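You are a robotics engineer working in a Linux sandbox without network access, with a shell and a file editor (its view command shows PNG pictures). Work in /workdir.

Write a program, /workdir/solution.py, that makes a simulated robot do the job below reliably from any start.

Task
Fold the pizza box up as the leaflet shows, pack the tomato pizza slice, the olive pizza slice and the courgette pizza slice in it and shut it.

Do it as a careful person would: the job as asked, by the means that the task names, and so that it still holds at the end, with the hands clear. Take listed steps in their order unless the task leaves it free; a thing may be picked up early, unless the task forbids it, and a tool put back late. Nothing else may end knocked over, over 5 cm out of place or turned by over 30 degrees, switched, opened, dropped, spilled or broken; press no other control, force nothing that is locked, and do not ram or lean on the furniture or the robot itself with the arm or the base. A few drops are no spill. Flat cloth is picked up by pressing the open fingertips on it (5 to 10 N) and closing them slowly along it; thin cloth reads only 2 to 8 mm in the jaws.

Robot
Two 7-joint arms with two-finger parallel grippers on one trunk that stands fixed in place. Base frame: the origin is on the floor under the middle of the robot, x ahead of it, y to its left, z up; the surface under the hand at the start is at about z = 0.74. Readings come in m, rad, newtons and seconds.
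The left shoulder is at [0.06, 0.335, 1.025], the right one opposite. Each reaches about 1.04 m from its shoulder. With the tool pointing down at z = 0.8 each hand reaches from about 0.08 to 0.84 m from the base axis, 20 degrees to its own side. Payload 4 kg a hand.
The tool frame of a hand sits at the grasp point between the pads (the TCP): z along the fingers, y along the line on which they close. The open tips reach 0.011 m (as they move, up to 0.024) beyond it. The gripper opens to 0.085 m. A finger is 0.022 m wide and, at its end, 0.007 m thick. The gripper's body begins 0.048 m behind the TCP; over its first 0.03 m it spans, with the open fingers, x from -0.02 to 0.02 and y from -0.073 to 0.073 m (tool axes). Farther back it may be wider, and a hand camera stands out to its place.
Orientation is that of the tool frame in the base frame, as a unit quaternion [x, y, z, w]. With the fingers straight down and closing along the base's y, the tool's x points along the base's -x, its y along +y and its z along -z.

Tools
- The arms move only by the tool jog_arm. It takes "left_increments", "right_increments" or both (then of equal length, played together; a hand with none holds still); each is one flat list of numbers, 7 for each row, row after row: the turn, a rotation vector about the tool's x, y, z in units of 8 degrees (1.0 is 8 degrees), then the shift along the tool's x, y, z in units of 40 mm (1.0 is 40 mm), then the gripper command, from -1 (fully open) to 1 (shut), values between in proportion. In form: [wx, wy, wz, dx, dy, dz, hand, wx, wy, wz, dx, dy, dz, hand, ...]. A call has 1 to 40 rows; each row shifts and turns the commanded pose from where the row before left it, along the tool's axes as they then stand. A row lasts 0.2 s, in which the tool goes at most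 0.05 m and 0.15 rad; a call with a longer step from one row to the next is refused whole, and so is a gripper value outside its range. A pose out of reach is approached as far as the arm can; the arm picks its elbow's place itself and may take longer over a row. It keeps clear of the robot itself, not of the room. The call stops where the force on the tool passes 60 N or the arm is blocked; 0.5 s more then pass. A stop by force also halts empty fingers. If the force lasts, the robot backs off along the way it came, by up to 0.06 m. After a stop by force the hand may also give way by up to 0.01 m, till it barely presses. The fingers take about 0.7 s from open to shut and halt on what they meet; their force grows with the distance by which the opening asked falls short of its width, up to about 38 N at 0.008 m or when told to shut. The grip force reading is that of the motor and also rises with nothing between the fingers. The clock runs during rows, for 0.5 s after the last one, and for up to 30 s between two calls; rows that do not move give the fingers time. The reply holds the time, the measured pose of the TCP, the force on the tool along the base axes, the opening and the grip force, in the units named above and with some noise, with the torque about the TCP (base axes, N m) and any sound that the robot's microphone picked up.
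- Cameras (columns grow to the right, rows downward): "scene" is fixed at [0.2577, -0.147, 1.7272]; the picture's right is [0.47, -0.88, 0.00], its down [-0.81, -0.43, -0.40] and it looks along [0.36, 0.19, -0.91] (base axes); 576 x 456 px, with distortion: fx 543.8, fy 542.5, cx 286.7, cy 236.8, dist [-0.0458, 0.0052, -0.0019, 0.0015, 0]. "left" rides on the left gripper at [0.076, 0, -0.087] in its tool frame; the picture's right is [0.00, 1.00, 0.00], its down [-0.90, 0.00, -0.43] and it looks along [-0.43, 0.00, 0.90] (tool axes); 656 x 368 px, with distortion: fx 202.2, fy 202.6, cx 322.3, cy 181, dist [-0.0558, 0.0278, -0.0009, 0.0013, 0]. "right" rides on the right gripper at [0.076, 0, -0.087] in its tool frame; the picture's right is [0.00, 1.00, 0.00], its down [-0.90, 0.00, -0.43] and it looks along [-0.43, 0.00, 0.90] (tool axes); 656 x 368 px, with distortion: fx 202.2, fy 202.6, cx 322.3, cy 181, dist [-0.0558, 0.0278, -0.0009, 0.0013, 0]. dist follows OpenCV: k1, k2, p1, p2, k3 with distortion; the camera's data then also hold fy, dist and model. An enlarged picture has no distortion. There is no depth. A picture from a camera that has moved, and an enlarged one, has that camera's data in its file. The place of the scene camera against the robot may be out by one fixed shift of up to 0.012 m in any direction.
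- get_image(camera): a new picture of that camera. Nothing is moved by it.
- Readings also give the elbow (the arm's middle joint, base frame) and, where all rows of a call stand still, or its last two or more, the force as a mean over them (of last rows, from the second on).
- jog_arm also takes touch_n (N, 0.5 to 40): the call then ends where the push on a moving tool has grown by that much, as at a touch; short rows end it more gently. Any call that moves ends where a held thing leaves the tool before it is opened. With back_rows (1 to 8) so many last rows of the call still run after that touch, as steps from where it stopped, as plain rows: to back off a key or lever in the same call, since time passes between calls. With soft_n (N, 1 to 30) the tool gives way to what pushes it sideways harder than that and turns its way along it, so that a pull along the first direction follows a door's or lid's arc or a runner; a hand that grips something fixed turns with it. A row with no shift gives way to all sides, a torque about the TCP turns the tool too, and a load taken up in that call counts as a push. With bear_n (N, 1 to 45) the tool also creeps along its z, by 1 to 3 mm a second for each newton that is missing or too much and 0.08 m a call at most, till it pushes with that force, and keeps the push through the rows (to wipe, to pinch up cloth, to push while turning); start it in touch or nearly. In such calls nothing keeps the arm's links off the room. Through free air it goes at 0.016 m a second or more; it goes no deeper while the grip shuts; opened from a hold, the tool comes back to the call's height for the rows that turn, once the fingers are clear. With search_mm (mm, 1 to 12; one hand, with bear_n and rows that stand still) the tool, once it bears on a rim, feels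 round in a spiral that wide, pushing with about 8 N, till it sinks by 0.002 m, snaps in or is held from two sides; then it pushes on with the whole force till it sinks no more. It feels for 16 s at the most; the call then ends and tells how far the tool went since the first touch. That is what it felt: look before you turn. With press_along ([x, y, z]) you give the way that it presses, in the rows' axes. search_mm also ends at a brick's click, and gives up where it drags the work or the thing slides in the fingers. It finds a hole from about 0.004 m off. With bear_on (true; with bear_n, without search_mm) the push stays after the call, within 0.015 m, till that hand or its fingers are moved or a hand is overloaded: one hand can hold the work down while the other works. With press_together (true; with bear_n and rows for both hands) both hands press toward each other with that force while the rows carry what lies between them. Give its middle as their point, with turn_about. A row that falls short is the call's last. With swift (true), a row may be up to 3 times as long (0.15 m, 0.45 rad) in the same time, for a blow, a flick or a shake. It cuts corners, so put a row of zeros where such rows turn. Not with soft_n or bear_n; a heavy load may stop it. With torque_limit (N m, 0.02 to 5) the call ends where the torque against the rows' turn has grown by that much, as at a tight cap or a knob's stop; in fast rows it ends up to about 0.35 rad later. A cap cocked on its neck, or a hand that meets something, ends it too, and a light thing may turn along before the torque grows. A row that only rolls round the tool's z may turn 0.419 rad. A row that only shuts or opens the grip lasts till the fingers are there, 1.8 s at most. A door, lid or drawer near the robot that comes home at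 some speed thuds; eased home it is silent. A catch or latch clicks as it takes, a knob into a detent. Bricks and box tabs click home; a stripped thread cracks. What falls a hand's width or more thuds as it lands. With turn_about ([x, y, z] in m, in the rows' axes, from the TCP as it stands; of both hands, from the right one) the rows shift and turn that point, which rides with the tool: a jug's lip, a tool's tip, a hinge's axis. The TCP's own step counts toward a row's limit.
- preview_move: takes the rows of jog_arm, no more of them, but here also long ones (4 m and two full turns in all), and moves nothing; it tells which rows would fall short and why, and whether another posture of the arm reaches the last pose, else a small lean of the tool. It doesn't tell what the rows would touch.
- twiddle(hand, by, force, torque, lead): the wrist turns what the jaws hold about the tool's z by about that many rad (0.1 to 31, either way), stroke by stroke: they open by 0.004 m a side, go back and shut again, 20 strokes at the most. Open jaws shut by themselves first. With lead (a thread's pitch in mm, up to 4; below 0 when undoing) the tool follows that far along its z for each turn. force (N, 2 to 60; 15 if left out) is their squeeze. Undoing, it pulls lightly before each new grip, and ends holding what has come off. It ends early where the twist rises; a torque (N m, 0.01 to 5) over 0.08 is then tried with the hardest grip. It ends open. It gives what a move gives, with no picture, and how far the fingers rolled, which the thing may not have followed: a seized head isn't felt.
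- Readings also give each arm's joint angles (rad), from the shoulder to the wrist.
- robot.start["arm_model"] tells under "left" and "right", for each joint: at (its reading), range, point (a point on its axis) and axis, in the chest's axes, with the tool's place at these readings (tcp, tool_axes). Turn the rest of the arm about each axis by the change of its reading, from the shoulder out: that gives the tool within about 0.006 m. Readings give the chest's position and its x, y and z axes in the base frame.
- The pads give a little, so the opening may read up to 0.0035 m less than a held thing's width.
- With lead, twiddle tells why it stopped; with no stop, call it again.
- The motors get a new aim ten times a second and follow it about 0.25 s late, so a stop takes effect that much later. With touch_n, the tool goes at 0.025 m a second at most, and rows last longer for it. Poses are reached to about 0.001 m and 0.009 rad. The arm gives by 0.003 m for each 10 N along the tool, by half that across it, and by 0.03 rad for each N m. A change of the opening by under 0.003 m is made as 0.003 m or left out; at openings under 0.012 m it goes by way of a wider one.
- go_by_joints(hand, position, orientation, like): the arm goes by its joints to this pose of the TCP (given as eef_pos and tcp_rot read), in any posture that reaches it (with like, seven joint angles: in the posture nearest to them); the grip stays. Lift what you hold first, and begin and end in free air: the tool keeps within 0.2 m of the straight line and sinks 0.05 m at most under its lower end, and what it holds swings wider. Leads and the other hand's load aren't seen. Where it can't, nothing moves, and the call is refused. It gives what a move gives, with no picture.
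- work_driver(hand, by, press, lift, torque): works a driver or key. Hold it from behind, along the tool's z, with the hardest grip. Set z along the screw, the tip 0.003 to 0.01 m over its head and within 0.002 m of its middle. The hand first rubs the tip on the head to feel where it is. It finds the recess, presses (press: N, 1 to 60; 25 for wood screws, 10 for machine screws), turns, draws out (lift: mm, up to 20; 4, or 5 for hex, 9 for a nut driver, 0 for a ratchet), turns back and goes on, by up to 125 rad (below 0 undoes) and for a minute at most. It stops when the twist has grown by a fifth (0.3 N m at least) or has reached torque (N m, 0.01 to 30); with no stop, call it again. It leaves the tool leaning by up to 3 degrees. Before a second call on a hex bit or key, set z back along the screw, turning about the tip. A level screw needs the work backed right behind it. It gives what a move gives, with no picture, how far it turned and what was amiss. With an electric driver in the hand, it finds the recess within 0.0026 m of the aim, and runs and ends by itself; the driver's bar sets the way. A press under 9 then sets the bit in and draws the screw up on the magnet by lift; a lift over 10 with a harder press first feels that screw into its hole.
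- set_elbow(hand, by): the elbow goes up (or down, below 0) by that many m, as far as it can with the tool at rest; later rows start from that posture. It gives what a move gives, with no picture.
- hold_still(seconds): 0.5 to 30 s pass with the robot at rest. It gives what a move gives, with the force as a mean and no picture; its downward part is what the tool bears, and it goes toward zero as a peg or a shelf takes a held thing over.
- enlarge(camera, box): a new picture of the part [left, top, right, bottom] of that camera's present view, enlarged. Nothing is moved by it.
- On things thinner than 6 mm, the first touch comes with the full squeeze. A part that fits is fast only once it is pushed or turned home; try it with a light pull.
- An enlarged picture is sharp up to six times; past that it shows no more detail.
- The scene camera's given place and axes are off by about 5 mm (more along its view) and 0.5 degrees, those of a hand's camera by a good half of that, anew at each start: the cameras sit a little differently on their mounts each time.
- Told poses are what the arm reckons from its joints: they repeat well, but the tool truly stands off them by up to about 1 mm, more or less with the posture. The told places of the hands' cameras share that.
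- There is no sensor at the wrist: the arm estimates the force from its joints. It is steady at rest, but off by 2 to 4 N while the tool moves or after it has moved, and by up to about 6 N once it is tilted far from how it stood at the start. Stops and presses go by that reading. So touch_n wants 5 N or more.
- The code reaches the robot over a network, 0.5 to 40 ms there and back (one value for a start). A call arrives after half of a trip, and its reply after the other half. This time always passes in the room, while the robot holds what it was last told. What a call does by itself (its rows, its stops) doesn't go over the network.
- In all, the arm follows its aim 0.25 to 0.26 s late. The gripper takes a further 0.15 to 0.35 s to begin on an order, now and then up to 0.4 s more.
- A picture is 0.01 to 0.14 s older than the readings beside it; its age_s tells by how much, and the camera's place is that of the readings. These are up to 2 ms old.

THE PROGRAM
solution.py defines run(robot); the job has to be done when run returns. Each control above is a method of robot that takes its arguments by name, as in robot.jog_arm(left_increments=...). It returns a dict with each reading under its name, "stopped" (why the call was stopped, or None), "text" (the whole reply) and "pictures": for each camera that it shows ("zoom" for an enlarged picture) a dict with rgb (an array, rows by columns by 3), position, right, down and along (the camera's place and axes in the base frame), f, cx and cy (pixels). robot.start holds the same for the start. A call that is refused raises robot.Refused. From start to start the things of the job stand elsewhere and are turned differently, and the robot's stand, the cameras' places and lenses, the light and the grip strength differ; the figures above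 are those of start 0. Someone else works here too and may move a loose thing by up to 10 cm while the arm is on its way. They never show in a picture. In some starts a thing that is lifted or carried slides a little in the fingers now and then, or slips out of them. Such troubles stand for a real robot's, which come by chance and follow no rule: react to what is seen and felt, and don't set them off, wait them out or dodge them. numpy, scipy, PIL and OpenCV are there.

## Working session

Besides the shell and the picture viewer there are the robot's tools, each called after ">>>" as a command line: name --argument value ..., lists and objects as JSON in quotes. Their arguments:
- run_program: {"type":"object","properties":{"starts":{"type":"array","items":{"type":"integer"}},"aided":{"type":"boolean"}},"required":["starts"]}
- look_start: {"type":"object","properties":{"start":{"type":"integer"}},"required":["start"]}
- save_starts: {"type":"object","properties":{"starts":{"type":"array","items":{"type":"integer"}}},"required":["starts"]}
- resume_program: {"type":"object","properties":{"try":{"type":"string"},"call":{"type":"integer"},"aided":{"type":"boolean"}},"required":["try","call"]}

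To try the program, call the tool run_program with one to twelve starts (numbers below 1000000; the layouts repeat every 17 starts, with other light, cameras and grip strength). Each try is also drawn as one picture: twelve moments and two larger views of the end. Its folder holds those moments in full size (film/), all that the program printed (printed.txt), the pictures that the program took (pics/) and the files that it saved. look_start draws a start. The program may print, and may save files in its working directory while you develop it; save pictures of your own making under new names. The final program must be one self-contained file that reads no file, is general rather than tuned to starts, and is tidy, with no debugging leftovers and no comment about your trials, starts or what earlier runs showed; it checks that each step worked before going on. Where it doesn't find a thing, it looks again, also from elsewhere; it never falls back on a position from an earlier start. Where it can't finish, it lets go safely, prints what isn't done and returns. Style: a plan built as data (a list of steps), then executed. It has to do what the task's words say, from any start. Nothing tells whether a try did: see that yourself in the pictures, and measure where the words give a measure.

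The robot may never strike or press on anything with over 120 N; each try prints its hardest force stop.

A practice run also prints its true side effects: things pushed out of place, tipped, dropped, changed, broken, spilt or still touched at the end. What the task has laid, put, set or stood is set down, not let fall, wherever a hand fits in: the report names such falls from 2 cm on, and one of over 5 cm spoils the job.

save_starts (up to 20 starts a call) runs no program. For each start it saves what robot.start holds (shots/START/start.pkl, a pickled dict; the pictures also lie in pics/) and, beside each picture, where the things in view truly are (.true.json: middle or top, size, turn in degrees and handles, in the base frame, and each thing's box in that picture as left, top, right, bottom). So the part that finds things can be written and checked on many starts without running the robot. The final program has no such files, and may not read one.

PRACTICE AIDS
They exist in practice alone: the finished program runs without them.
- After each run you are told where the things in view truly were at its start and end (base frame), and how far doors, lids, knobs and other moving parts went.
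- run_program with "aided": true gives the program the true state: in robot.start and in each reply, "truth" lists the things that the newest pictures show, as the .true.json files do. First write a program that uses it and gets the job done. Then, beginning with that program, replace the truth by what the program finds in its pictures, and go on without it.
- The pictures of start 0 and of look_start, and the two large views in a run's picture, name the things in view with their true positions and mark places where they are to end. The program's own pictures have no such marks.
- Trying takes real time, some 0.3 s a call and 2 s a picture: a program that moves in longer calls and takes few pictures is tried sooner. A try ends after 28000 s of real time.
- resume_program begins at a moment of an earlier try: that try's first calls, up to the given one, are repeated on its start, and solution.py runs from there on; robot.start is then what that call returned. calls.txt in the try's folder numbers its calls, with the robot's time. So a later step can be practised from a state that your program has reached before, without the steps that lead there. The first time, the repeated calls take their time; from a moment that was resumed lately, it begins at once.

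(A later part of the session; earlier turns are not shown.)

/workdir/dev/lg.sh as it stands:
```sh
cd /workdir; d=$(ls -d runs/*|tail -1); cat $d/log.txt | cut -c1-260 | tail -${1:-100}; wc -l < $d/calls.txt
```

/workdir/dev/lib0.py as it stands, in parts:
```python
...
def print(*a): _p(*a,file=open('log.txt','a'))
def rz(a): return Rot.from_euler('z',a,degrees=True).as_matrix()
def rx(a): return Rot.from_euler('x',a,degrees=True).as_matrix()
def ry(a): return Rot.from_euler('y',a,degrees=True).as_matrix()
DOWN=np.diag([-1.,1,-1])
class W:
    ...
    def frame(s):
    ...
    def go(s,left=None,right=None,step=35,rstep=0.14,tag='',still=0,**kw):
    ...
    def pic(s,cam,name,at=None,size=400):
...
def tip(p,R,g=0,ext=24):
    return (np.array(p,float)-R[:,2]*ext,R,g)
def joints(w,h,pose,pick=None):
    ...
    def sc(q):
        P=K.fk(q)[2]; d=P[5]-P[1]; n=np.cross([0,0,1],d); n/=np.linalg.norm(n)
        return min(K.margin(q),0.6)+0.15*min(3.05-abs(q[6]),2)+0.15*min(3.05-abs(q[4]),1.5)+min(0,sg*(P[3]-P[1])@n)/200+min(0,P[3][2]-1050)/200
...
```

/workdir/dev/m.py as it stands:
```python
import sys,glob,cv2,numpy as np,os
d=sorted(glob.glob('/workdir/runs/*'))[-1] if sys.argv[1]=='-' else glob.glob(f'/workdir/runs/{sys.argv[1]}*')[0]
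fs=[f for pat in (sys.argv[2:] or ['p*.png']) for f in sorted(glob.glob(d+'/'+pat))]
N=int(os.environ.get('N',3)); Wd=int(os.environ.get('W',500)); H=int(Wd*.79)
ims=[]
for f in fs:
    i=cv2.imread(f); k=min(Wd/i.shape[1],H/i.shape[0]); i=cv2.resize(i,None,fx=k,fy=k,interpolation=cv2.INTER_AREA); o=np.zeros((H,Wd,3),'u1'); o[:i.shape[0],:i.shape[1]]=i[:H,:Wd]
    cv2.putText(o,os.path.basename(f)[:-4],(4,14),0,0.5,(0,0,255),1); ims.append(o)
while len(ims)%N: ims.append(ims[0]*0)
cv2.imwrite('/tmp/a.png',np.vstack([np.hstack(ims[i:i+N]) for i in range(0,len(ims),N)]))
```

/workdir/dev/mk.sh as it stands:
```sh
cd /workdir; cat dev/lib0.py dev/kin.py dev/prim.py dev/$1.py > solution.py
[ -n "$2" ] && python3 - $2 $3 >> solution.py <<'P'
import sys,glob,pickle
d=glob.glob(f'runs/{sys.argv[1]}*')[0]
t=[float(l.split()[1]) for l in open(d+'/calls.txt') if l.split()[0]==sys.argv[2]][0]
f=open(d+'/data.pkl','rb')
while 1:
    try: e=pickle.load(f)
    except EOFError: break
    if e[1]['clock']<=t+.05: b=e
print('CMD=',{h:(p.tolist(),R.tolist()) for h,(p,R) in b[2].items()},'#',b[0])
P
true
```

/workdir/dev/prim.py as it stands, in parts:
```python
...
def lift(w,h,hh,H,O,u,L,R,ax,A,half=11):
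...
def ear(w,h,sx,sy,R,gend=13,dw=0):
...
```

>>> run_program --starts '[11]' --aided true

```text
start 11: the program ran to its end; ended at 233 s after 92 calls; force stops 0; side effects: pizza box is still touched; picture: runs/016_start11/film.png
truly, at the start (base frame, m): pizza box middle [0.589, 0.226, 0.741], turned 0.0 degrees; tomato pizza slice middle [0.524, -0.095, 0.762], turned -154.0 degrees; pizza box inside top [0.589, 0.227, 0.743], turned 0.0 degrees; olive pizza slice middle [0.555, -0.167, 0.762], turned -160.0 degrees; courgette pizza slice middle [0.585, -0.239, 0.762], turned -160.0 degrees; pizza board middle [0.555, -0.167, 0.746], turned -157.0 degrees; pizza box back wall middle [0.589, 0.333, 0.741], turned to -0.0 degrees (shut 90.0, open 0.0); pizza box left back ear middle [0.472, 0.332, 0.741], turned to 0.0 degrees (shut 90.0, open 0.0); pizza box left side middle [0.472, 0.225, 0.741], turned to 0.0 degrees (shut 90.0, open 0.0); pizza box lid middle [0.588, 0.435, 0.741], turned to 0.0 degrees (shut 90.0, open 0.0); pizza box left lid wing middle [0.482, 0.438, 0.741], turned to 0.0 degrees (shut 90.0, open 0.0); pizza box right back ear middle [0.706, 0.333, 0.741], turned to 0.0 degrees (shut 90.0, open 0.0); pizza box right side middle [0.706, 0.226, 0.741], turned to 0.0 degrees (shut 90.0, open 0.0); pizza box right lid wing middle [0.695, 0.439, 0.741], turned to 0.0 degrees (shut 90.0, open 0.0); pizza box front wall middle [0.59, 0.118, 0.741], turned to -0.0 degrees (shut 90.0, open 0.0); pizza box left front ear middle [0.473, 0.118, 0.741], turned to -0.0 degrees (shut 90.0, open 0.0)
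truly, at the end (base frame, m): pizza box middle [0.592, 0.227, 0.741], turned 0.0 degrees; tomato pizza slice middle [0.524, -0.095, 0.762], turned -154.0 degrees; pizza box inside top [0.592, 0.229, 0.743], turned 0.0 degrees; olive pizza slice middle [0.555, -0.167, 0.762], turned -160.0 degrees; courgette pizza slice middle [0.585, -0.239, 0.762], turned -160.0 degrees; pizza box back wall middle [0.591, 0.335, 0.741], turned to 0.0 degrees (shut 90.0, open 0.0); pizza box left back ear middle [0.527, 0.307, 0.768], turned to 87.0 degrees (shut 90.0, open 0.0); pizza box right back ear middle [0.656, 0.307, 0.769], turned to 87.3 degrees (shut 90.0, open 0.0); pizza box left side middle [0.499, 0.227, 0.767], turned to 87.1 degrees (shut 90.0, open 0.0); pizza box right side middle [0.685, 0.228, 0.767], turned to 85.9 degrees (shut 90.0, open 0.0); pizza box left front ear middle [0.529, 0.147, 0.768], turned to 87.6 degrees (shut 90.0, open 0.0); pizza box inner wall middle [0.593, 0.086, 0.797], turned to 17.9 degrees (shut 90.0, open 0.0); pizza box front wall middle [0.593, 0.125, 0.756], turned to 35.3 degrees (shut 90.0, open 0.0); pizza box wall top middle [0.593, 0.102, 0.773], turned to 6.1 degrees (shut 90.0, open 0.0); pizza box right front ear middle [0.701, 0.125, 0.766], turned to -31.0 degrees (shut 90.0, open 0.0); pizza box lid middle [0.59, 0.437, 0.741], turned to -0.0 degrees (shut 90.0, open 0.0)
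truly, parts that move: pizza box back wall turns from 90 (shut) to 0 (open) degrees: -0 at the start, -0 to -0 on the way, 0 at the end; pizza box left back ear turns from 90 (shut) to 0 (open) degrees: 0 at the start, -68.5 to 166.9 on the way, 87 at the end; pizza box left side turns from 90 (shut) to 0 (open) degrees: 0 at the start, 0 to 157.8 on the way, 87.1 at the end; pizza box lid turns from 90 (shut) to 0 (open) degrees: 0 at the start, 0 to 0 on the way, -0 at the end; pizza box left lid wing turns from 90 (shut) to 0 (open) degrees: 0 at the start, 0 to 0 on the way, 0 at the end; pizza box right back ear turns from 90 (shut) to 0 (open) degrees: 0 at the start, -62.3 to 166.1 on the way, 87.3 at the end; pizza box right side turns from 90 (shut) to 0 (open) degrees: 0 at the start, 0 to 156 on the way, 85.9 at the end; pizza box right lid wing turns from 90 (shut) to 0 (open) degrees: 0 at the start, 0 to 0 on the way, 0 at the end
```

```bash
cd /workdir; sh dev/lg.sh 120 | grep -vE "above|down|start|open|e.up|p.up|joints|h.press"; N=3 W=500 python3 dev/m.py -
```

```text
14 h.even r: e6.3,5.5,27.8 r1.8 F0.1,-0.2,28.3  | 
19 p.in l: e-8.8,-0.4,2.3 r1.1 F-16.5,-0.4,11.2 r: e14.7,5.0,28.0 r2.7 F12.8,6.7,24.9  | 
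22 p.lift l: e-9.3,-0.2,-3.1 r1.5 F-16.4,-1.6,-0.5 r: e14.2,5.0,28.0 r2.6 F10.9,5.2,25.7  | ls=13.7
25 p.lift l: e-9.4,-0.4,2.5 r1.2 F-18.3,0.9,12.3 r: e11.6,4.9,28.0 r2.6 F9.5,6.2,25.4  | ls=44.7
27 p.rel l: e0.8,0.3,0.3 F0.1,-0.6,0.3 r: e6.1,5.0,28.0 r2.1 F0.5,1.1,27.9  | ls=19.2
31 p.80 l: e-1.0,-0.1,-0.0 F-3.0,-0.7,0.9  | ls=82.8
33 over163 l: e-4.3,-0.0,8.0 F-12.8,1.6,17.7  | lbe=-35.8 lfe=-35.8 ls=149.8 box=592,228,0.0,0
41 wait7  | lbe=-68.5 lfe=-68.6 ls=157.8
44 back l: e1.2,0.0,0.6 F0.4,0.3,0.5  | lbe=-37.7 lfe=-37.7 ls=92.8
48 cross l: e0.6,-0.1,0.0 F-0.2,-1.6,-0.4  | 
53 p.in l: e7.2,-1.0,3.8 r1.4 F15.7,-2.4,0.7 r: e-2.5,5.5,28.0 r1.6 F-11.7,-4.9,32.1  | rs=1.9
56 p.lift l: e6.1,-0.6,4.1 r1.4 F15.0,-1.9,0.4 r: e-1.9,5.6,28.0 r1.6 F-11.4,-4.4,32.2  | rs=22.3
59 p.lift l: e5.2,-0.4,5.5 r1.1 F10.3,-0.7,4.5 r: e0.6,5.7,28.0 r1.6 F-7.7,-3.8,31.0  | rs=50.0
61 p.rel l: e0.2,-0.4,0.2 F0.9,-0.1,0.4 r: e6.2,5.7,28.0 r2.0 F-2.1,-0.4,29.6  | rs=20.5
65 p.80 l: e1.4,-0.3,2.7 F5.3,-1.2,0.2  | rs=81.5
68 over168 l: e5.3,0.4,14.2 r0.9 F3.5,1.4,16.7  | rbe=-23.7 rfe=-23.8 rs=145.7
75 wait7  | rbe=-62.3 rfe=-62.4 rs=156.0
78 back l: e-0.5,-0.6,1.3 F0.3,-0.4,-0.5  | rbe=-30.5 rfe=-30.5 rs=90.9
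98 e.sweep l: e0.3,0.9,-0.1 F-0.0,-0.7,0.6 o60.3/0.5  | rbe=135.5 rs=87.1
100 e.pinch l: e0.1,0.5,-0.2 F1.8,-1.7,-1.3 o11.6/0.7  | rbe=166.1 rs=89.8
104 e.back l: e0.3,0.1,-0.4 F-0.2,-0.4,-1.2 o60.3/0.0  | rbe=87.4 rs=85.7
111 e.sweep l: e-0.3,0.7,-0.1 F1.7,0.2,-0.1 o60.3/0.4  | lbe=136.7 ls=89.2
113 e.pinch l: e-0.6,0.3,-0.6 F-0.4,0.4,0.8 o11.3/0.4  | lbe=166.9 ls=90.3
117 e.back l: e-0.4,0.3,-0.5 F0.4,-0.1,0.3 o60.9/0.1  | lbe=87.0 ls=87.6
121 unhold r: e0.2,-0.2,-0.2 F-0.2,1.4,-1.7  | box=591,227,0.0,0
123  r: e0.0,-0.3,0.1 F0.0,0.3,-2.5  | 
136 h.even l: e3.9,-0.7,19.6 r0.9 F0.5,-0.0,33.6  | 
155 e.sweep r: e-0.0,-0.7,0.4 F0.3,0.4,-0.2 o60.3/0.4  | lfe=137.3 ls=89.6
157 e.pinch r: e-0.5,-0.3,0.7 F0.1,3.3,-0.1 o13.3/0.8  | lfe=165.1 ls=88.3
161 e.back r: e0.1,-0.0,-0.4 F-0.3,1.1,0.4 o60.0/0.1  | lfe=87.6 ls=87.1
RESET right
172 e.sweep r: e0.5,-0.7,-1.3 F0.5,0.4,-0.8 o60.0/0.1  | rfe=-31.0 rs=85.3
174 e.pinch r: e0.1,-0.6,-1.0 F1.2,3.2,-0.8 o13.3/0.5  | rs=88.8
178 e.back r: e0.4,-0.2,-1.0 F-0.7,1.1,-0.6 o60.3/0.0  | 
186 p.in l: e4.1,8.0,19.6 F-2.5,12.8,34.3 r: e0.7,-8.8,2.2 r1.1 F-4.0,-12.0,8.7  | box=592,227,0.0,0
189 p.lift l: e4.3,7.5,19.6 r0.7 F-2.3,12.6,34.5 r: e1.5,-9.6,-2.0 r1.5 F-4.4,-13.5,1.1  | fw=2.5 iw=5.5 wt=5.8
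192 p.lift l: e4.4,5.1,19.7 r0.8 F0.8,8.9,33.6 r: e1.9,-7.4,3.9 r0.9 F-0.8,-11.1,7.4  | fw=0 iw=35.6 wt=15.8
195 p.rel l: e4.4,-0.4,19.6 r1.1 F1.3,1.2,33.2 r: e0.4,-0.5,0.5 F-0.8,3.0,1.9  | fw=0.7 iw=14.2 wt=3.1
200 f70 r: e1.6,-2.5,1.7 F0.6,-2.3,2.9  | fw=44.0 iw=37.6 wt=17.7
202 f.90 r: e1.1,-0.6,3.2 F0.8,-0.4,4.1  | fw=74.5 iw=35.2 lfe=87.9 rfe=-41.1 rs=88.0 wt=16.8
206 f.rel r: e0.3,-0.2,0.6 F1.4,1.5,0.4  | fw=35.3 iw=17.9 lfe=87.6 rfe=-31.0 rs=85.9 wt=6.1
212 r0 r: e0.3,-0.6,-0.2 F-0.4,1.7,-0.1  | 
214 r-45 r: e0.2,-0.5,-0.2 F0.9,3.1,-0.7  | 
216 r-20 r: e0.4,-0.3,-0.3 F-1.2,1.9,-1.9  | 
217 r0 r: e0.3,-0.1,0.7 F0.6,0.4,-0.6  | 
219 r15 r: e0.0,0.2,0.4 F-0.3,-0.4,-0.2  | 
[]
221 r30 r: e0.8,0.4,-0.4 F0.7,1.5,-1.2  | 
[]
222 r45 r: e0.3,-0.3,0.1 F0.2,2.2,-1.8  | 
[]
224 r60 r: e0.8,0.3,0.1 F-0.3,0.9,-1.1  | 
[]
225 r70 r: e0.3,0.6,-0.1 F0.3,2.5,-2.3  | rbe=87.3
[]
227 r80 r: e0.6,-0.0,0.1 F-0.1,2.6,-1.1  | 
[]
228 r88 r: e0.6,0.0,0.6 F-0.6,1.8,0.0  | 
[]
229 r95 r: e0.1,0.4,0.0 F0.3,2.2,-1.4  | 
[]
233 rel r: e0.4,-0.1,0.6 F0.6,0.7,-1.3  | 
92
```

View /tmp/a.png

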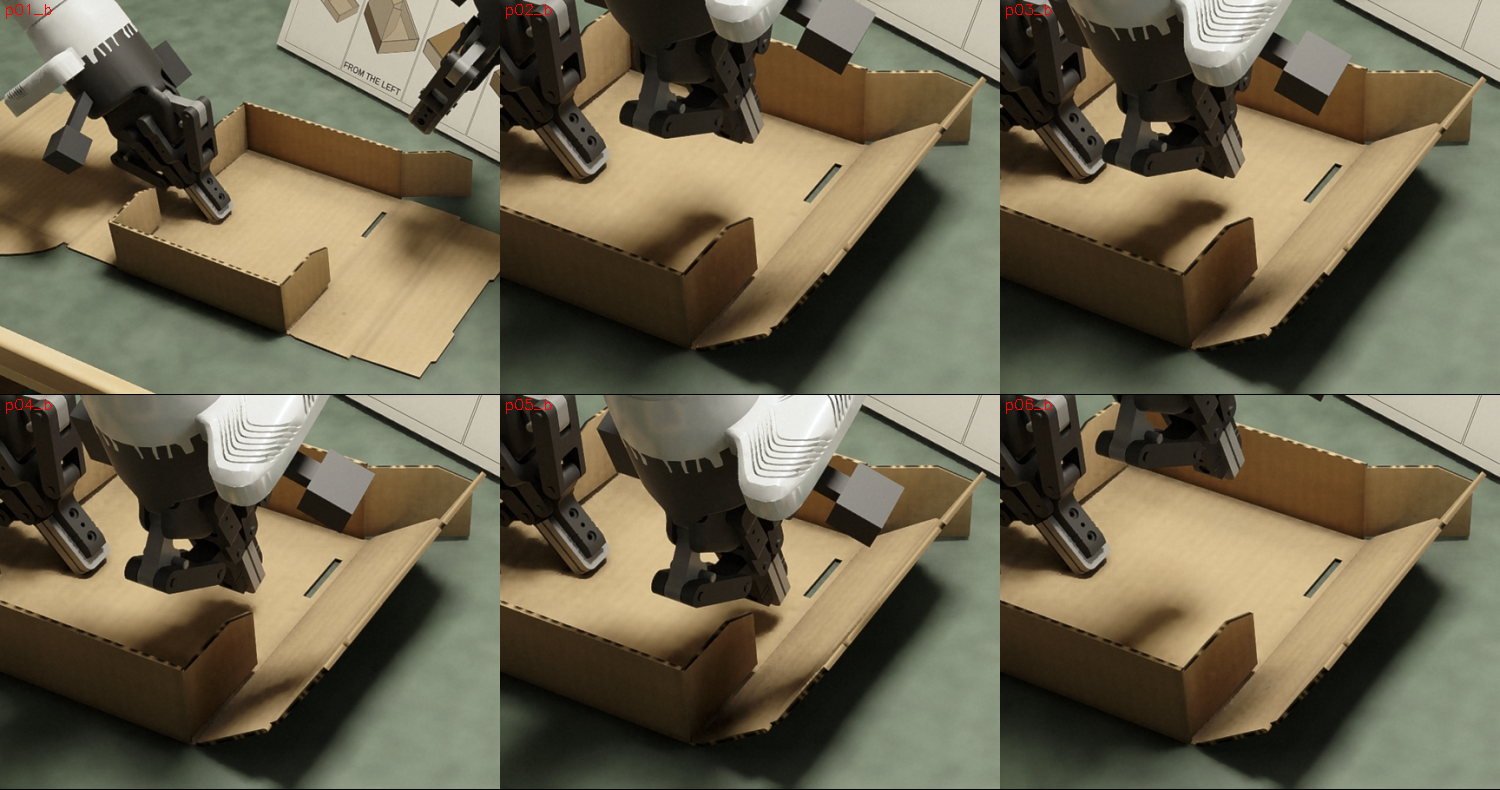

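```bash
cd /workdir
grep -E "e.up|joints" runs/016*/log.txt | cut -c1-60; awk '$2>158 && $2<170' runs/016*/calls.txt
cat > dev/e9.py <<'E'
def roll(w,R):
    C=lambda y,z,R=R:tip([10,y,z+2],R)
    w.go(right=[C(-180,55),C(-140,60),C(-115,72),C(-97,82)],step=8,tag='r0',still=2)
    for ph in (-45,-20,0):
        s,c=sc(ph); w.go(right=[C(-77+38*c-11,55.5-38*s)],step=6,tag=f'r{ph}',still=2)
    w.pic('scene','b',[0,-70,40],260)
    for ph in (15,30,45,60,70,80,88,95):
        s,c=sc(ph); w.go(right=[C(-74.8+36*c+1.5*s+11,52.6-36*s+1.5*c)],step=4,tag=f'r{ph}',still=2)
        for l in w.last['text'].split('\n'):
            if 'ound' in l or 'lick' in l: print(l)
        if ph in(45,70,95): w.pic('scene','b',[0,-70,40],260)
    w.go(right=[C(-40,25),C(-40,90)],step=6,tag='rel',still=2)
    w.pic('scene','b',[0,-70,40],260)
def run(robot):
    w=W(robot); w.frame()
    p=w.B.T@(w.cmd['left'][0]-w.C); RH=w.B.T@w.cmd['left'][1]
    H=lambda v=(0,0,0):[(p+v,RH,0)]
    RR=rx(38)@rz(90)@DOWN
    joints(w,'right',tip([120,-130,120],RR))
    w.C+=w.B@[0,6,0]
    ear(w,'right',1,-1,RR); w.frame(); w.pic('scene','b',[0,0,50],400)
    R=rz(90)@DOWN
    joints(w,'right',tip([0,-210,100],R))
    T=lift(w,'right','left',H,[0,-132.6,0],[0,-1,0],55.4,R,9,list(range(2,20,2))+list(range(20,51,3)))
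    T=lambda a,z:tip([0,-81.5-a-11,z],R)
    def P(a,ch): s,c=sc(a); return T(ch*c,max(3,ch*s-16))
    w.go(right=[P(*a) for a in [(8,104),(14,102),(20,101),(30,100),(40,99),(50,98),(60,97),(70,96)]],step=6,tag='f70',still=2)
    w.go(right=[T(15,80),T(-5,80)],step=6,tag='f.90',still=2)
    w.go(right=[T(60,70),T(100,70)],step=8,tag='f.rel',still=2)
    R=ry(-20)@rz(90)@DOWN
    joints(w,'right',tip([10,-190,70],R))
    roll(w,R)
E
```

```text
8 joints r: e-0.3,-0.2,-0.4 F0.1,2.0,-1.2  | 
93 joints l: e0.4,0.4,-0.6 F-0.0,-0.7,-0.1  | 
105 e.up l: e0.4,0.7,-0.9 F1.0,0.2,-0.6 o60.3/0.1  | 
118 e.up l: e-0.1,0.3,-0.4 F-0.0,-0.2,-0.5 o60.9/0.0  | 
131 joints l: e-0.1,0.7,0.1 F0.6,1.0,-0.4 o60.9/0.0  | 
150 joints r: e-0.4,-0.0,0.6 F-1.2,2.6,0.7  | 
162 e.up r: e-0.7,0.3,0.4 F0.1,2.3,0.1 o60.0/0.0  | 
166 joints r: e-0.2,-0.5,-0.3 F1.0,3.3,0.0 o60.0/0.0  | 
179 e.up r: e-0.1,-0.1,-0.9 F-0.5,0.6,-0.5 o60.3/0.0  | 
182 joints r: e0.0,0.2,0.5 F0.2,3.0,-0.5 o60.3/0.0  | 
209 joints r: e0.2,-0.1,-0.3 F-0.6,2.6,-1.3  | 
52 158.2 s jog_arm
53 161.3 s jog_arm
54 162.4 s jog_arm
55 165.8 s go_by_joints
56 167.1 s jog_arm
```

```bash
cd /workdir; sh dev/mk.sh e9 016 54
```

```text
(no output)
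```

>>> resume_program --try "016_start11" --call 54 --aided true

```text
start 11: the program ran to its end; ended at 233 s after 38 calls; force stops 0; side effects: pizza box is still touched; picture: runs/017_start11/film.png
truly, at the start (base frame, m): pizza box middle [0.589, 0.226, 0.741], turned 0.0 degrees; tomato pizza slice middle [0.524, -0.095, 0.762], turned -154.0 degrees; pizza box inside top [0.589, 0.227, 0.743], turned 0.0 degrees; olive pizza slice middle [0.555, -0.167, 0.762], turned -160.0 degrees; courgette pizza slice middle [0.585, -0.239, 0.762], turned -160.0 degrees; pizza board middle [0.555, -0.167, 0.746], turned -157.0 degrees; pizza box back wall middle [0.589, 0.333, 0.741], turned to -0.0 degrees (shut 90.0, open 0.0); pizza box left back ear middle [0.472, 0.332, 0.741], turned to 0.0 degrees (shut 90.0, open 0.0); pizza box left side middle [0.472, 0.225, 0.741], turned to 0.0 degrees (shut 90.0, open 0.0); pizza box lid middle [0.588, 0.435, 0.741], turned to 0.0 degrees (shut 90.0, open 0.0); pizza box left lid wing middle [0.482, 0.438, 0.741], turned to 0.0 degrees (shut 90.0, open 0.0); pizza box right back ear middle [0.706, 0.333, 0.741], turned to 0.0 degrees (shut 90.0, open 0.0); pizza box right side middle [0.706, 0.226, 0.741], turned to 0.0 degrees (shut 90.0, open 0.0); pizza box right lid wing middle [0.695, 0.439, 0.741], turned to 0.0 degrees (shut 90.0, open 0.0); pizza box front wall middle [0.59, 0.118, 0.741], turned to -0.0 degrees (shut 90.0, open 0.0); pizza box left front ear middle [0.473, 0.118, 0.741], turned to -0.0 degrees (shut 90.0, open 0.0)
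truly, at the end (base frame, m): pizza box middle [0.592, 0.228, 0.741], turned 1.0 degrees; tomato pizza slice middle [0.524, -0.095, 0.762], turned -154.0 degrees; pizza box inside top [0.592, 0.229, 0.743], turned 1.0 degrees; olive pizza slice middle [0.555, -0.167, 0.762], turned -160.0 degrees; courgette pizza slice middle [0.585, -0.239, 0.762], turned -160.0 degrees; pizza box back wall middle [0.591, 0.335, 0.742], turned to 0.1 degrees (shut 90.0, open 0.0); pizza box right back ear middle [0.659, 0.308, 0.771], turned to 87.3 degrees (shut 90.0, open 0.0); pizza box left back ear middle [0.524, 0.307, 0.771], turned to 87.0 degrees (shut 90.0, open 0.0); pizza box right side middle [0.688, 0.229, 0.767], turned to 81.0 degrees (shut 90.0, open 0.0); pizza box left side middle [0.497, 0.227, 0.767], turned to 81.0 degrees (shut 90.0, open 0.0); pizza box inner wall middle [0.593, 0.12, 0.812], turned to 46.8 degrees (shut 90.0, open 0.0); pizza box wall top middle [0.593, 0.113, 0.785], turned to 8.7 degrees (shut 90.0, open 0.0); pizza box front wall middle [0.593, 0.13, 0.762], turned to 52.6 degrees (shut 90.0, open 0.0); pizza box right front ear middle [0.66, 0.145, 0.771], turned to 80.6 degrees (shut 90.0, open 0.0); pizza box left front ear middle [0.527, 0.148, 0.771], turned to 87.6 degrees (shut 90.0, open 0.0); pizza box lid middle [0.59, 0.437, 0.742], turned to -0.1 degrees (shut 90.0, open 0.0)
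truly, parts that move: pizza box back wall turns from 90 (shut) to 0 (open) degrees: -0 at the start, -0 to 0.2 on the way, 0.1 at the end; pizza box left back ear turns from 90 (shut) to 0 (open) degrees: 0 at the start, -68.5 to 166.9 on the way, 87 at the end; pizza box left side turns from 90 (shut) to 0 (open) degrees: 0 at the start, 0 to 157.8 on the way, 81 at the end; pizza box lid turns from 90 (shut) to 0 (open) degrees: 0 at the start, -0.2 to 0 on the way, -0.1 at the end; pizza box left lid wing turns from 90 (shut) to 0 (open) degrees: 0 at the start, 0 to 0 on the way, 0 at the end; pizza box right back ear turns from 90 (shut) to 0 (open) degrees: 0 at the start, -62.3 to 166.1 on the way, 87.3 at the end; pizza box right side turns from 90 (shut) to 0 (open) degrees: 0 at the start, 0 to 156 on the way, 81 at the end; pizza box right lid wing turns from 90 (shut) to 0 (open) degrees: 0 at the start, 0 to 0 on the way, 0 at the end
```

```bash
cd /workdir; sh dev/lg.sh 120 | grep -vE "above|down|start|open|e.up|p.up|joints|h.press"; N=3 W=500 python3 dev/m.py -
```

```text
172 e.sweep r: e-0.5,0.2,0.2 F-0.1,2.0,-1.7 o70.5/0.0  | rbe=87.3 rfe=12.4 rs=91.5 box=592,228,1.0,0
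173 e.pinch r: e-0.1,0.4,0.4 F-1.8,1.5,-0.3 o12.8/0.2  | 
177 e.back r: e0.0,0.4,0.2 F-0.2,2.6,-0.7 o60.3/0.1  | 
185 p.in l: e4.5,7.9,19.4 F-3.7,12.2,33.9 r: e0.9,-9.1,1.9 r0.8 F-3.2,-12.7,6.1  | 
188 p.lift l: e4.5,7.3,19.4 F-3.7,12.1,34.0 r: e1.1,-10.0,-2.3 r1.2 F-2.1,-12.8,-0.5  | fw=1.7 iw=6.1 rs=89.2 wt=6.2
191 p.lift l: e4.6,4.8,19.4 F-1.9,8.0,33.3 r: e2.1,-6.1,3.5 F-1.8,-8.4,7.4  | fw=0 iw=38.1 rs=88.4 wt=16.2
194 p.rel l: e4.3,-0.7,19.2 r1.1 F0.9,0.5,31.9 r: e0.4,-0.3,0.3 F0.3,2.5,-0.8  | fw=0.8 iw=15.8 rfe=12.5 rs=87.5 wt=4.2
199 f70 r: e0.4,-2.4,1.7 F-1.3,-3.1,3.4  | fw=38.8 iw=44.8 rfe=49.9 rs=50.3 wt=20.8
201 f.90 r: e0.7,0.4,3.8 F-2.4,-0.9,3.9  | fw=68.3 iw=44.7 rfe=78.2 rs=62.7 wt=20.0
205 f.rel r: e-0.4,0.5,0.2 F-1.2,1.0,1.4  | fw=29.5 iw=22.6 rfe=54.9 rs=69.8 wt=8.0
212 r0 r: e0.2,-0.4,-0.2 F0.6,-0.9,0.4  | fw=73.6 iw=29.1 lfe=87.8 rfe=80.8 rs=61.2 wt=11.6
214 r-45 r: e-0.5,-0.5,0.6 F1.4,-1.5,1.7  | fw=90.5 iw=34.9 lfe=90.1 rfe=98.1 rs=69.0 wt=15.1
215 r-20 r: e-0.1,-0.4,2.4 F-0.8,-4.2,1.8  | fw=91.1 iw=48.6 lfe=104.2 ls=86.8 rfe=102.2 rs=73.8 wt=21.7
217 r0 r: e-0.2,2.4,7.6 F-0.9,0.4,10.5  | fw=94.6 iw=56.9 lfe=123.3 ls=79.6 rfe=108.9 rs=76.1 wt=20.4
219 r15 r: e4.6,-3.2,14.3 r1.0 F-1.9,-7.5,17.3  | iw=62.8 lfe=119.7 ls=78.6 rfe=110.8 rs=77.8 wt=21.1
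220 r30 r: e4.6,-0.3,20.9 r1.3 F-0.7,-5.2,24.4  | fw=94.3 iw=65.7 lfe=117.1 rfe=111.4 rs=78.8 wt=21.6
222 r45 r: e4.1,4.8,27.4 r1.8 F1.7,2.6,28.5  | fw=94.1 iw=68.1 lfe=117.3 ls=79.5 rfe=111.5 rs=79.6 wt=21.3
223 r60 r: e3.7,11.0,32.8 r2.6 F5.1,11.1,33.3  | fw=93.7 iw=71.1 lfe=117.0 ls=80.1 rfe=111.1 rs=80.1 wt=20.2
225 r70 r: e3.9,16.1,36.4 r3.4 F-2.7,0.2,2.6  STOP stopped in row 4 (right hand): the arm was blocked (hand on something outside); the commanded pose is now the measured one stops so far=1 | fw=92.4 iw=74.7 lfe=109.8 ls=80.9 rfe=104.2 rs=80.7 wt=19.3
226 r80 r: e4.3,17.2,36.9 r3.5 F0.8,3.0,2.0  stops so far=1 | fw=87.2 iw=81.2 lfe=89.0 rfe=89.0 rs=80.8 wt=19.8
228 r88 r: e4.0,18.1,37.3 r3.6 F-1.1,3.4,2.8  stops so far=1 | fw=83.9 iw=84.8 lfe=88.3 rfe=88.3 rs=80.9
229 r95 r: e3.2,19.9,37.7 r3.7 F0.6,5.1,3.8  stops so far=1 | fw=83.5 iw=85.0 lfe=88.2 ls=81.0 rfe=88.2 rs=81.0
233 rel r: e0.9,13.2,35.4 r3.2 F-0.2,0.0,0.0  stops so far=1 | fw=52.6 iw=46.8 lfe=87.6 rfe=80.6 wt=8.7
92
```

View /tmp/a.png

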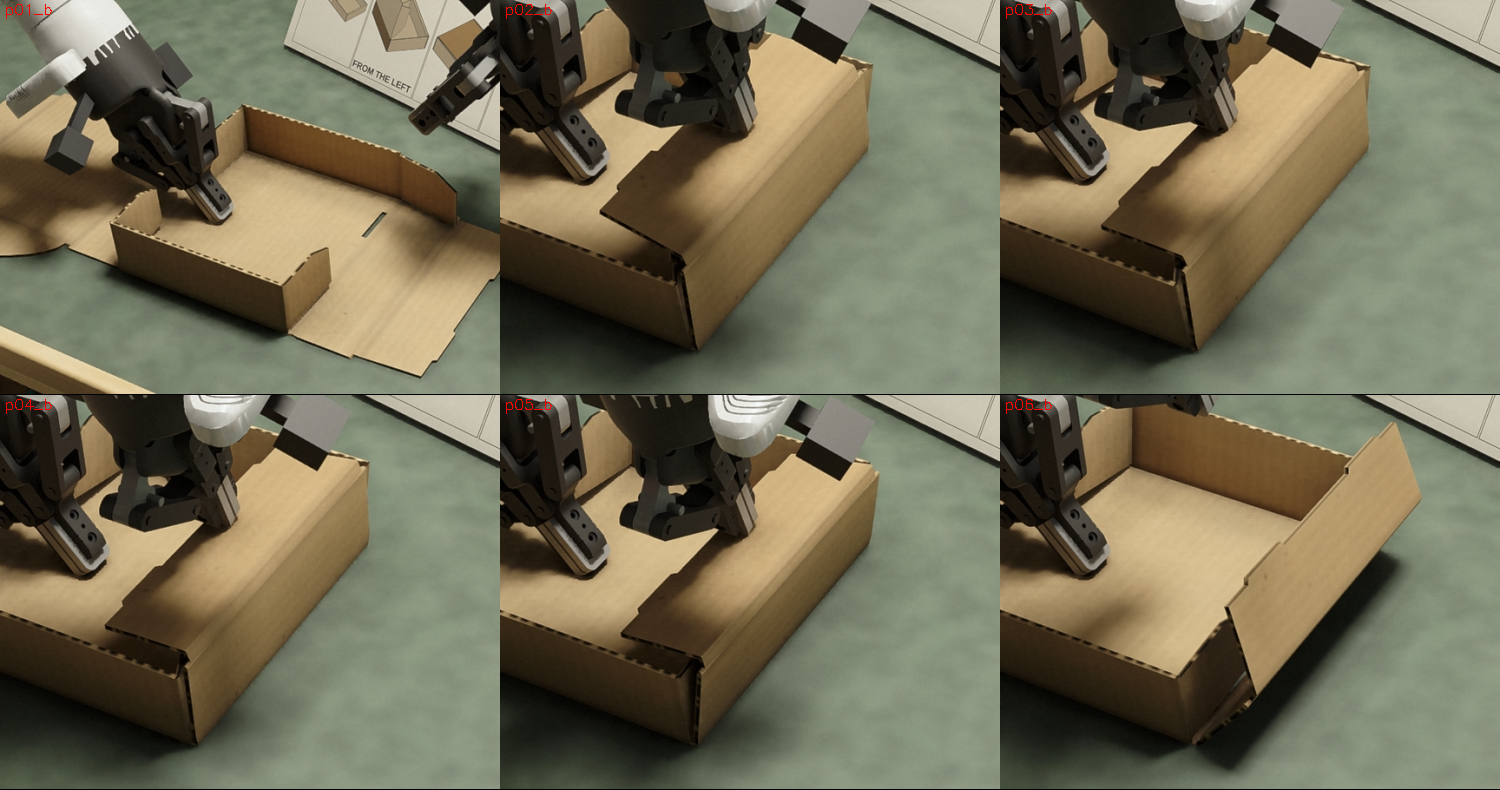

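```bash
cd /workdir
cat > dev/e10.py <<'E'
def run(robot):
    w=W(robot); w.frame()
    def C(y,z,lam):
        R=rx(lam)@ry(-20)@rz(90)@DOWN; s,c=sc(lam)
        return tip([10,y+11*c-2.4*s,z+11*s+2.4*c],R)
    joints(w,'right',C(-200,75,20))
    P=[[(-150,60,20),(-125,70,20),(-95,82,20),(-67,83,20)],[(-53,78,20),(-42.4,71,20)],[(-48.5,65,20)],[(-49,58,20),(-49,52,20)],[(-52,40,20)],[(-55.5,32,20)],[(-62.5,26,10)],[(-69,22,0)],[(-73,20,0)],[(-77,19,0)],[(-81,18,-2)]]
    for i,Q in enumerate(P):
        r=w.go(right=[C(*q) for q in Q],step=8 if i==0 else 4,rstep=.05,tag=f'r{Q[-1]}',still=2)
        for l in w.last['text'].split('\n'):
            if 'ound' in l or 'lick' in l: print(l)
        if i in(3,5,7,10): w.pic('scene','b',[0,-70,40],260)
        if r['stopped']: break
    w.go(right=[C(-50,25,0),C(-50,90,0)],step=6,tag='rel',still=2)
    w.pic('scene','b',[0,-70,40],260)
E
sh dev/mk.sh e10 014 99
```

```text
(no output)
```

>>> resume_program --try "014_start11" --call 99 --aided true

```text
start 11: the program ran to its end; ended at 339 s after 19 calls; force stops 0; side effects: pizza box is still touched; picture: runs/018_start11/film.png
truly, at the start (base frame, m): pizza box middle [0.589, 0.226, 0.741], turned 0.0 degrees; tomato pizza slice middle [0.524, -0.095, 0.762], turned -154.0 degrees; pizza box inside top [0.589, 0.227, 0.743], turned 0.0 degrees; olive pizza slice middle [0.555, -0.167, 0.762], turned -160.0 degrees; courgette pizza slice middle [0.585, -0.239, 0.762], turned -160.0 degrees; pizza board middle [0.555, -0.167, 0.746], turned -157.0 degrees; pizza box back wall middle [0.589, 0.333, 0.741], turned to -0.0 degrees (shut 90.0, open 0.0); pizza box left back ear middle [0.472, 0.332, 0.741], turned to 0.0 degrees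 (shut 90.0, open 0.0); pizza box left side middle [0.472, 0.225, 0.741], turned to 0.0 degrees (shut 90.0, open 0.0); pizza box lid middle [0.588, 0.435, 0.741], turned to 0.0 degrees (shut 90.0, open 0.0); pizza box left lid wing middle [0.482, 0.438, 0.741], turned to 0.0 degrees (shut 90.0, open 0.0); pizza box right back ear middle [0.706, 0.333, 0.741], turned to 0.0 degrees (shut 90.0, open 0.0); pizza box right side middle [0.706, 0.226, 0.741], turned to 0.0 degrees (shut 90.0, open 0.0); pizza box right lid wing middle [0.695, 0.439, 0.741], turned to 0.0 degrees (shut 90.0, open 0.0); pizza box front wall middle [0.59, 0.118, 0.741], turned to -0.0 degrees (shut 90.0, open 0.0); pizza box left front ear middle [0.473, 0.118, 0.741], turned to -0.0 degrees (shut 90.0, open 0.0)
truly, at the end (base frame, m): pizza box middle [0.592, 0.227, 0.741], turned 0.0 degrees; tomato pizza slice middle [0.524, -0.095, 0.762], turned -154.0 degrees; pizza box inside top [0.592, 0.228, 0.743], turned 0.0 degrees; pizza box back wall middle [0.592, 0.334, 0.741], turned to 0.0 degrees (shut 90.0, open 0.0); pizza box right back ear middle [0.66, 0.307, 0.772], turned to 87.3 degrees (shut 90.0, open 0.0); pizza box left back ear middle [0.524, 0.306, 0.771], turned to 86.4 degrees (shut 90.0, open 0.0); pizza box inner wall middle [0.593, 0.128, 0.808], turned to 66.5 degrees (shut 90.0, open 0.0); pizza box wall top middle [0.593, 0.113, 0.786], turned to 10.7 degrees (shut 90.0, open 0.0); pizza box front wall middle [0.593, 0.13, 0.762], turned to 53.2 degrees (shut 90.0, open 0.0); pizza box right side middle [0.688, 0.227, 0.767], turned to 80.1 degrees (shut 90.0, open 0.0); pizza box left side middle [0.497, 0.226, 0.767], turned to 80.8 degrees (shut 90.0, open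 0.0); pizza box right front ear middle [0.66, 0.147, 0.772], turned to 86.9 degrees (shut 90.0, open 0.0); pizza box left front ear middle [0.526, 0.146, 0.771], turned to 86.6 degrees (shut 90.0, open 0.0); pizza box lid middle [0.591, 0.436, 0.741], turned to -0.0 degrees (shut 90.0, open 0.0); pizza box left lid wing middle [0.484, 0.438, 0.742], turned to 0.0 degrees (shut 90.0, open 0.0); pizza box lid flap middle [0.59, 0.533, 0.741], turned to 0.0 degrees (shut 90.0, open 0.0)
truly, parts that move: pizza box back wall turns from 90 (shut) to 0 (open) degrees: -0 at the start, -0 to -0 on the way, 0 at the end; pizza box left back ear turns from 90 (shut) to 0 (open) degrees: 0 at the start, 0 to 86.4 on the way, 86.4 at the end; pizza box left side turns from 90 (shut) to 0 (open) degrees: 0 at the start, 0 to 83.4 on the way, 80.8 at the end; pizza box lid turns from 90 (shut) to 0 (open) degrees: 0 at the start, 0 to 0 on the way, -0 at the end; pizza box left lid wing turns from 90 (shut) to 0 (open) degrees: 0 at the start, 0 to 0 on the way, 0 at the end; pizza box right back ear turns from 90 (shut) to 0 (open) degrees: 0 at the start, 0 to 87.3 on the way, 87.3 at the end; pizza box right side turns from 90 (shut) to 0 (open) degrees: 0 at the start, 0 to 83.4 on the way, 80.1 at the end; pizza box right lid wing turns from 90 (shut) to 0 (open) degrees: 0 at the start, 0 to 0 on the way, 0 at the end
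```

```bash
cd /workdir; sh dev/lg.sh 120 | grep -vE "above|down|start|open|e.up|p.up|joints|h.press"; N=3 W=500 python3 dev/m.py -
```

```text
319 r(-67, 83, 20) r: e0.6,0.5,1.2 F0.3,-0.6,-0.3  | fw=92.8 iw=27.8 lfe=102.5 ls=77.4 rfe=101.5 wt=13.0
321 r(-42.4, 71, 20) r: e0.5,0.5,1.0 F3.0,-1.0,0.8  | fw=95.8 iw=39.9 lfe=120.5 ls=75.8 rfe=119.9 rs=75.8 wt=21.8
323 r(-48.5, 65, 20) r: e-0.9,3.0,4.2 F-1.6,0.3,2.4  | fw=93.9 iw=44.4 lfe=105.5 ls=75.6 rfe=105.7 wt=21.7
324 r(-49, 52, 20) r: e-1.0,4.0,11.4 r0.7 F-1.4,2.5,12.0  | fw=93.7 iw=54.4 lfe=105.0 ls=76.1 rfe=105.0 rs=76.1 wt=20.6
326 r(-52, 40, 20) r: e-1.3,6.9,19.9 r1.4 F-2.4,1.8,20.6  | fw=93.5 iw=64.9 lfe=105.2 ls=77.1 rfe=105.1 rs=77.1 wt=17.3
328 r(-55.5, 32, 20) r: e-1.2,10.0,25.2 r2.0 F-3.4,4.4,26.0  | fw=93.2 iw=72.5 lfe=104.9 ls=78.2 rfe=104.9 rs=78.2 wt=15.1
329 r(-62.5, 26, 10) r: e-1.6,14.5,29.8 r2.7 F-0.7,13.1,29.0  | fw=91.8 iw=78.5 lfe=102.9 ls=78.9 rfe=102.8 rs=78.9 wt=13.5
331 r(-69, 22, 0) r: e-1.9,13.9,33.5 r2.3 F-2.5,12.0,34.5  | fw=85.0 iw=86.5 lfe=93.0 ls=79.4 rfe=93.0 rs=79.4 wt=12.7
332 r(-73, 20, 0) r: e-1.5,14.5,33.6 r2.2 F-1.3,11.2,36.0  | fw=81.7 iw=93.0 lfe=87.8 ls=80.9 rfe=87.8 rs=80.9 wt=12.3
334 r(-77, 19, 0) r: e-1.9,18.2,32.1 r2.8 F1.3,18.5,31.3  | fw=82.4 iw=97.5 lfe=88.1 ls=82.3 rfe=88.1 rs=82.3
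335 r(-81, 18, -2) r: e-1.9,21.9,31.2 r3.1 F4.1,26.0,28.2  | fw=82.9 iw=101.3 lfe=88.3 ls=83.4 rfe=88.3 rs=83.4
339 rel r: e-0.0,0.7,0.9 F1.4,-0.0,0.7  | fw=53.2 iw=66.5 lfe=86.6 ls=80.8 rfe=86.9 rs=80.1 wt=10.7
118
```

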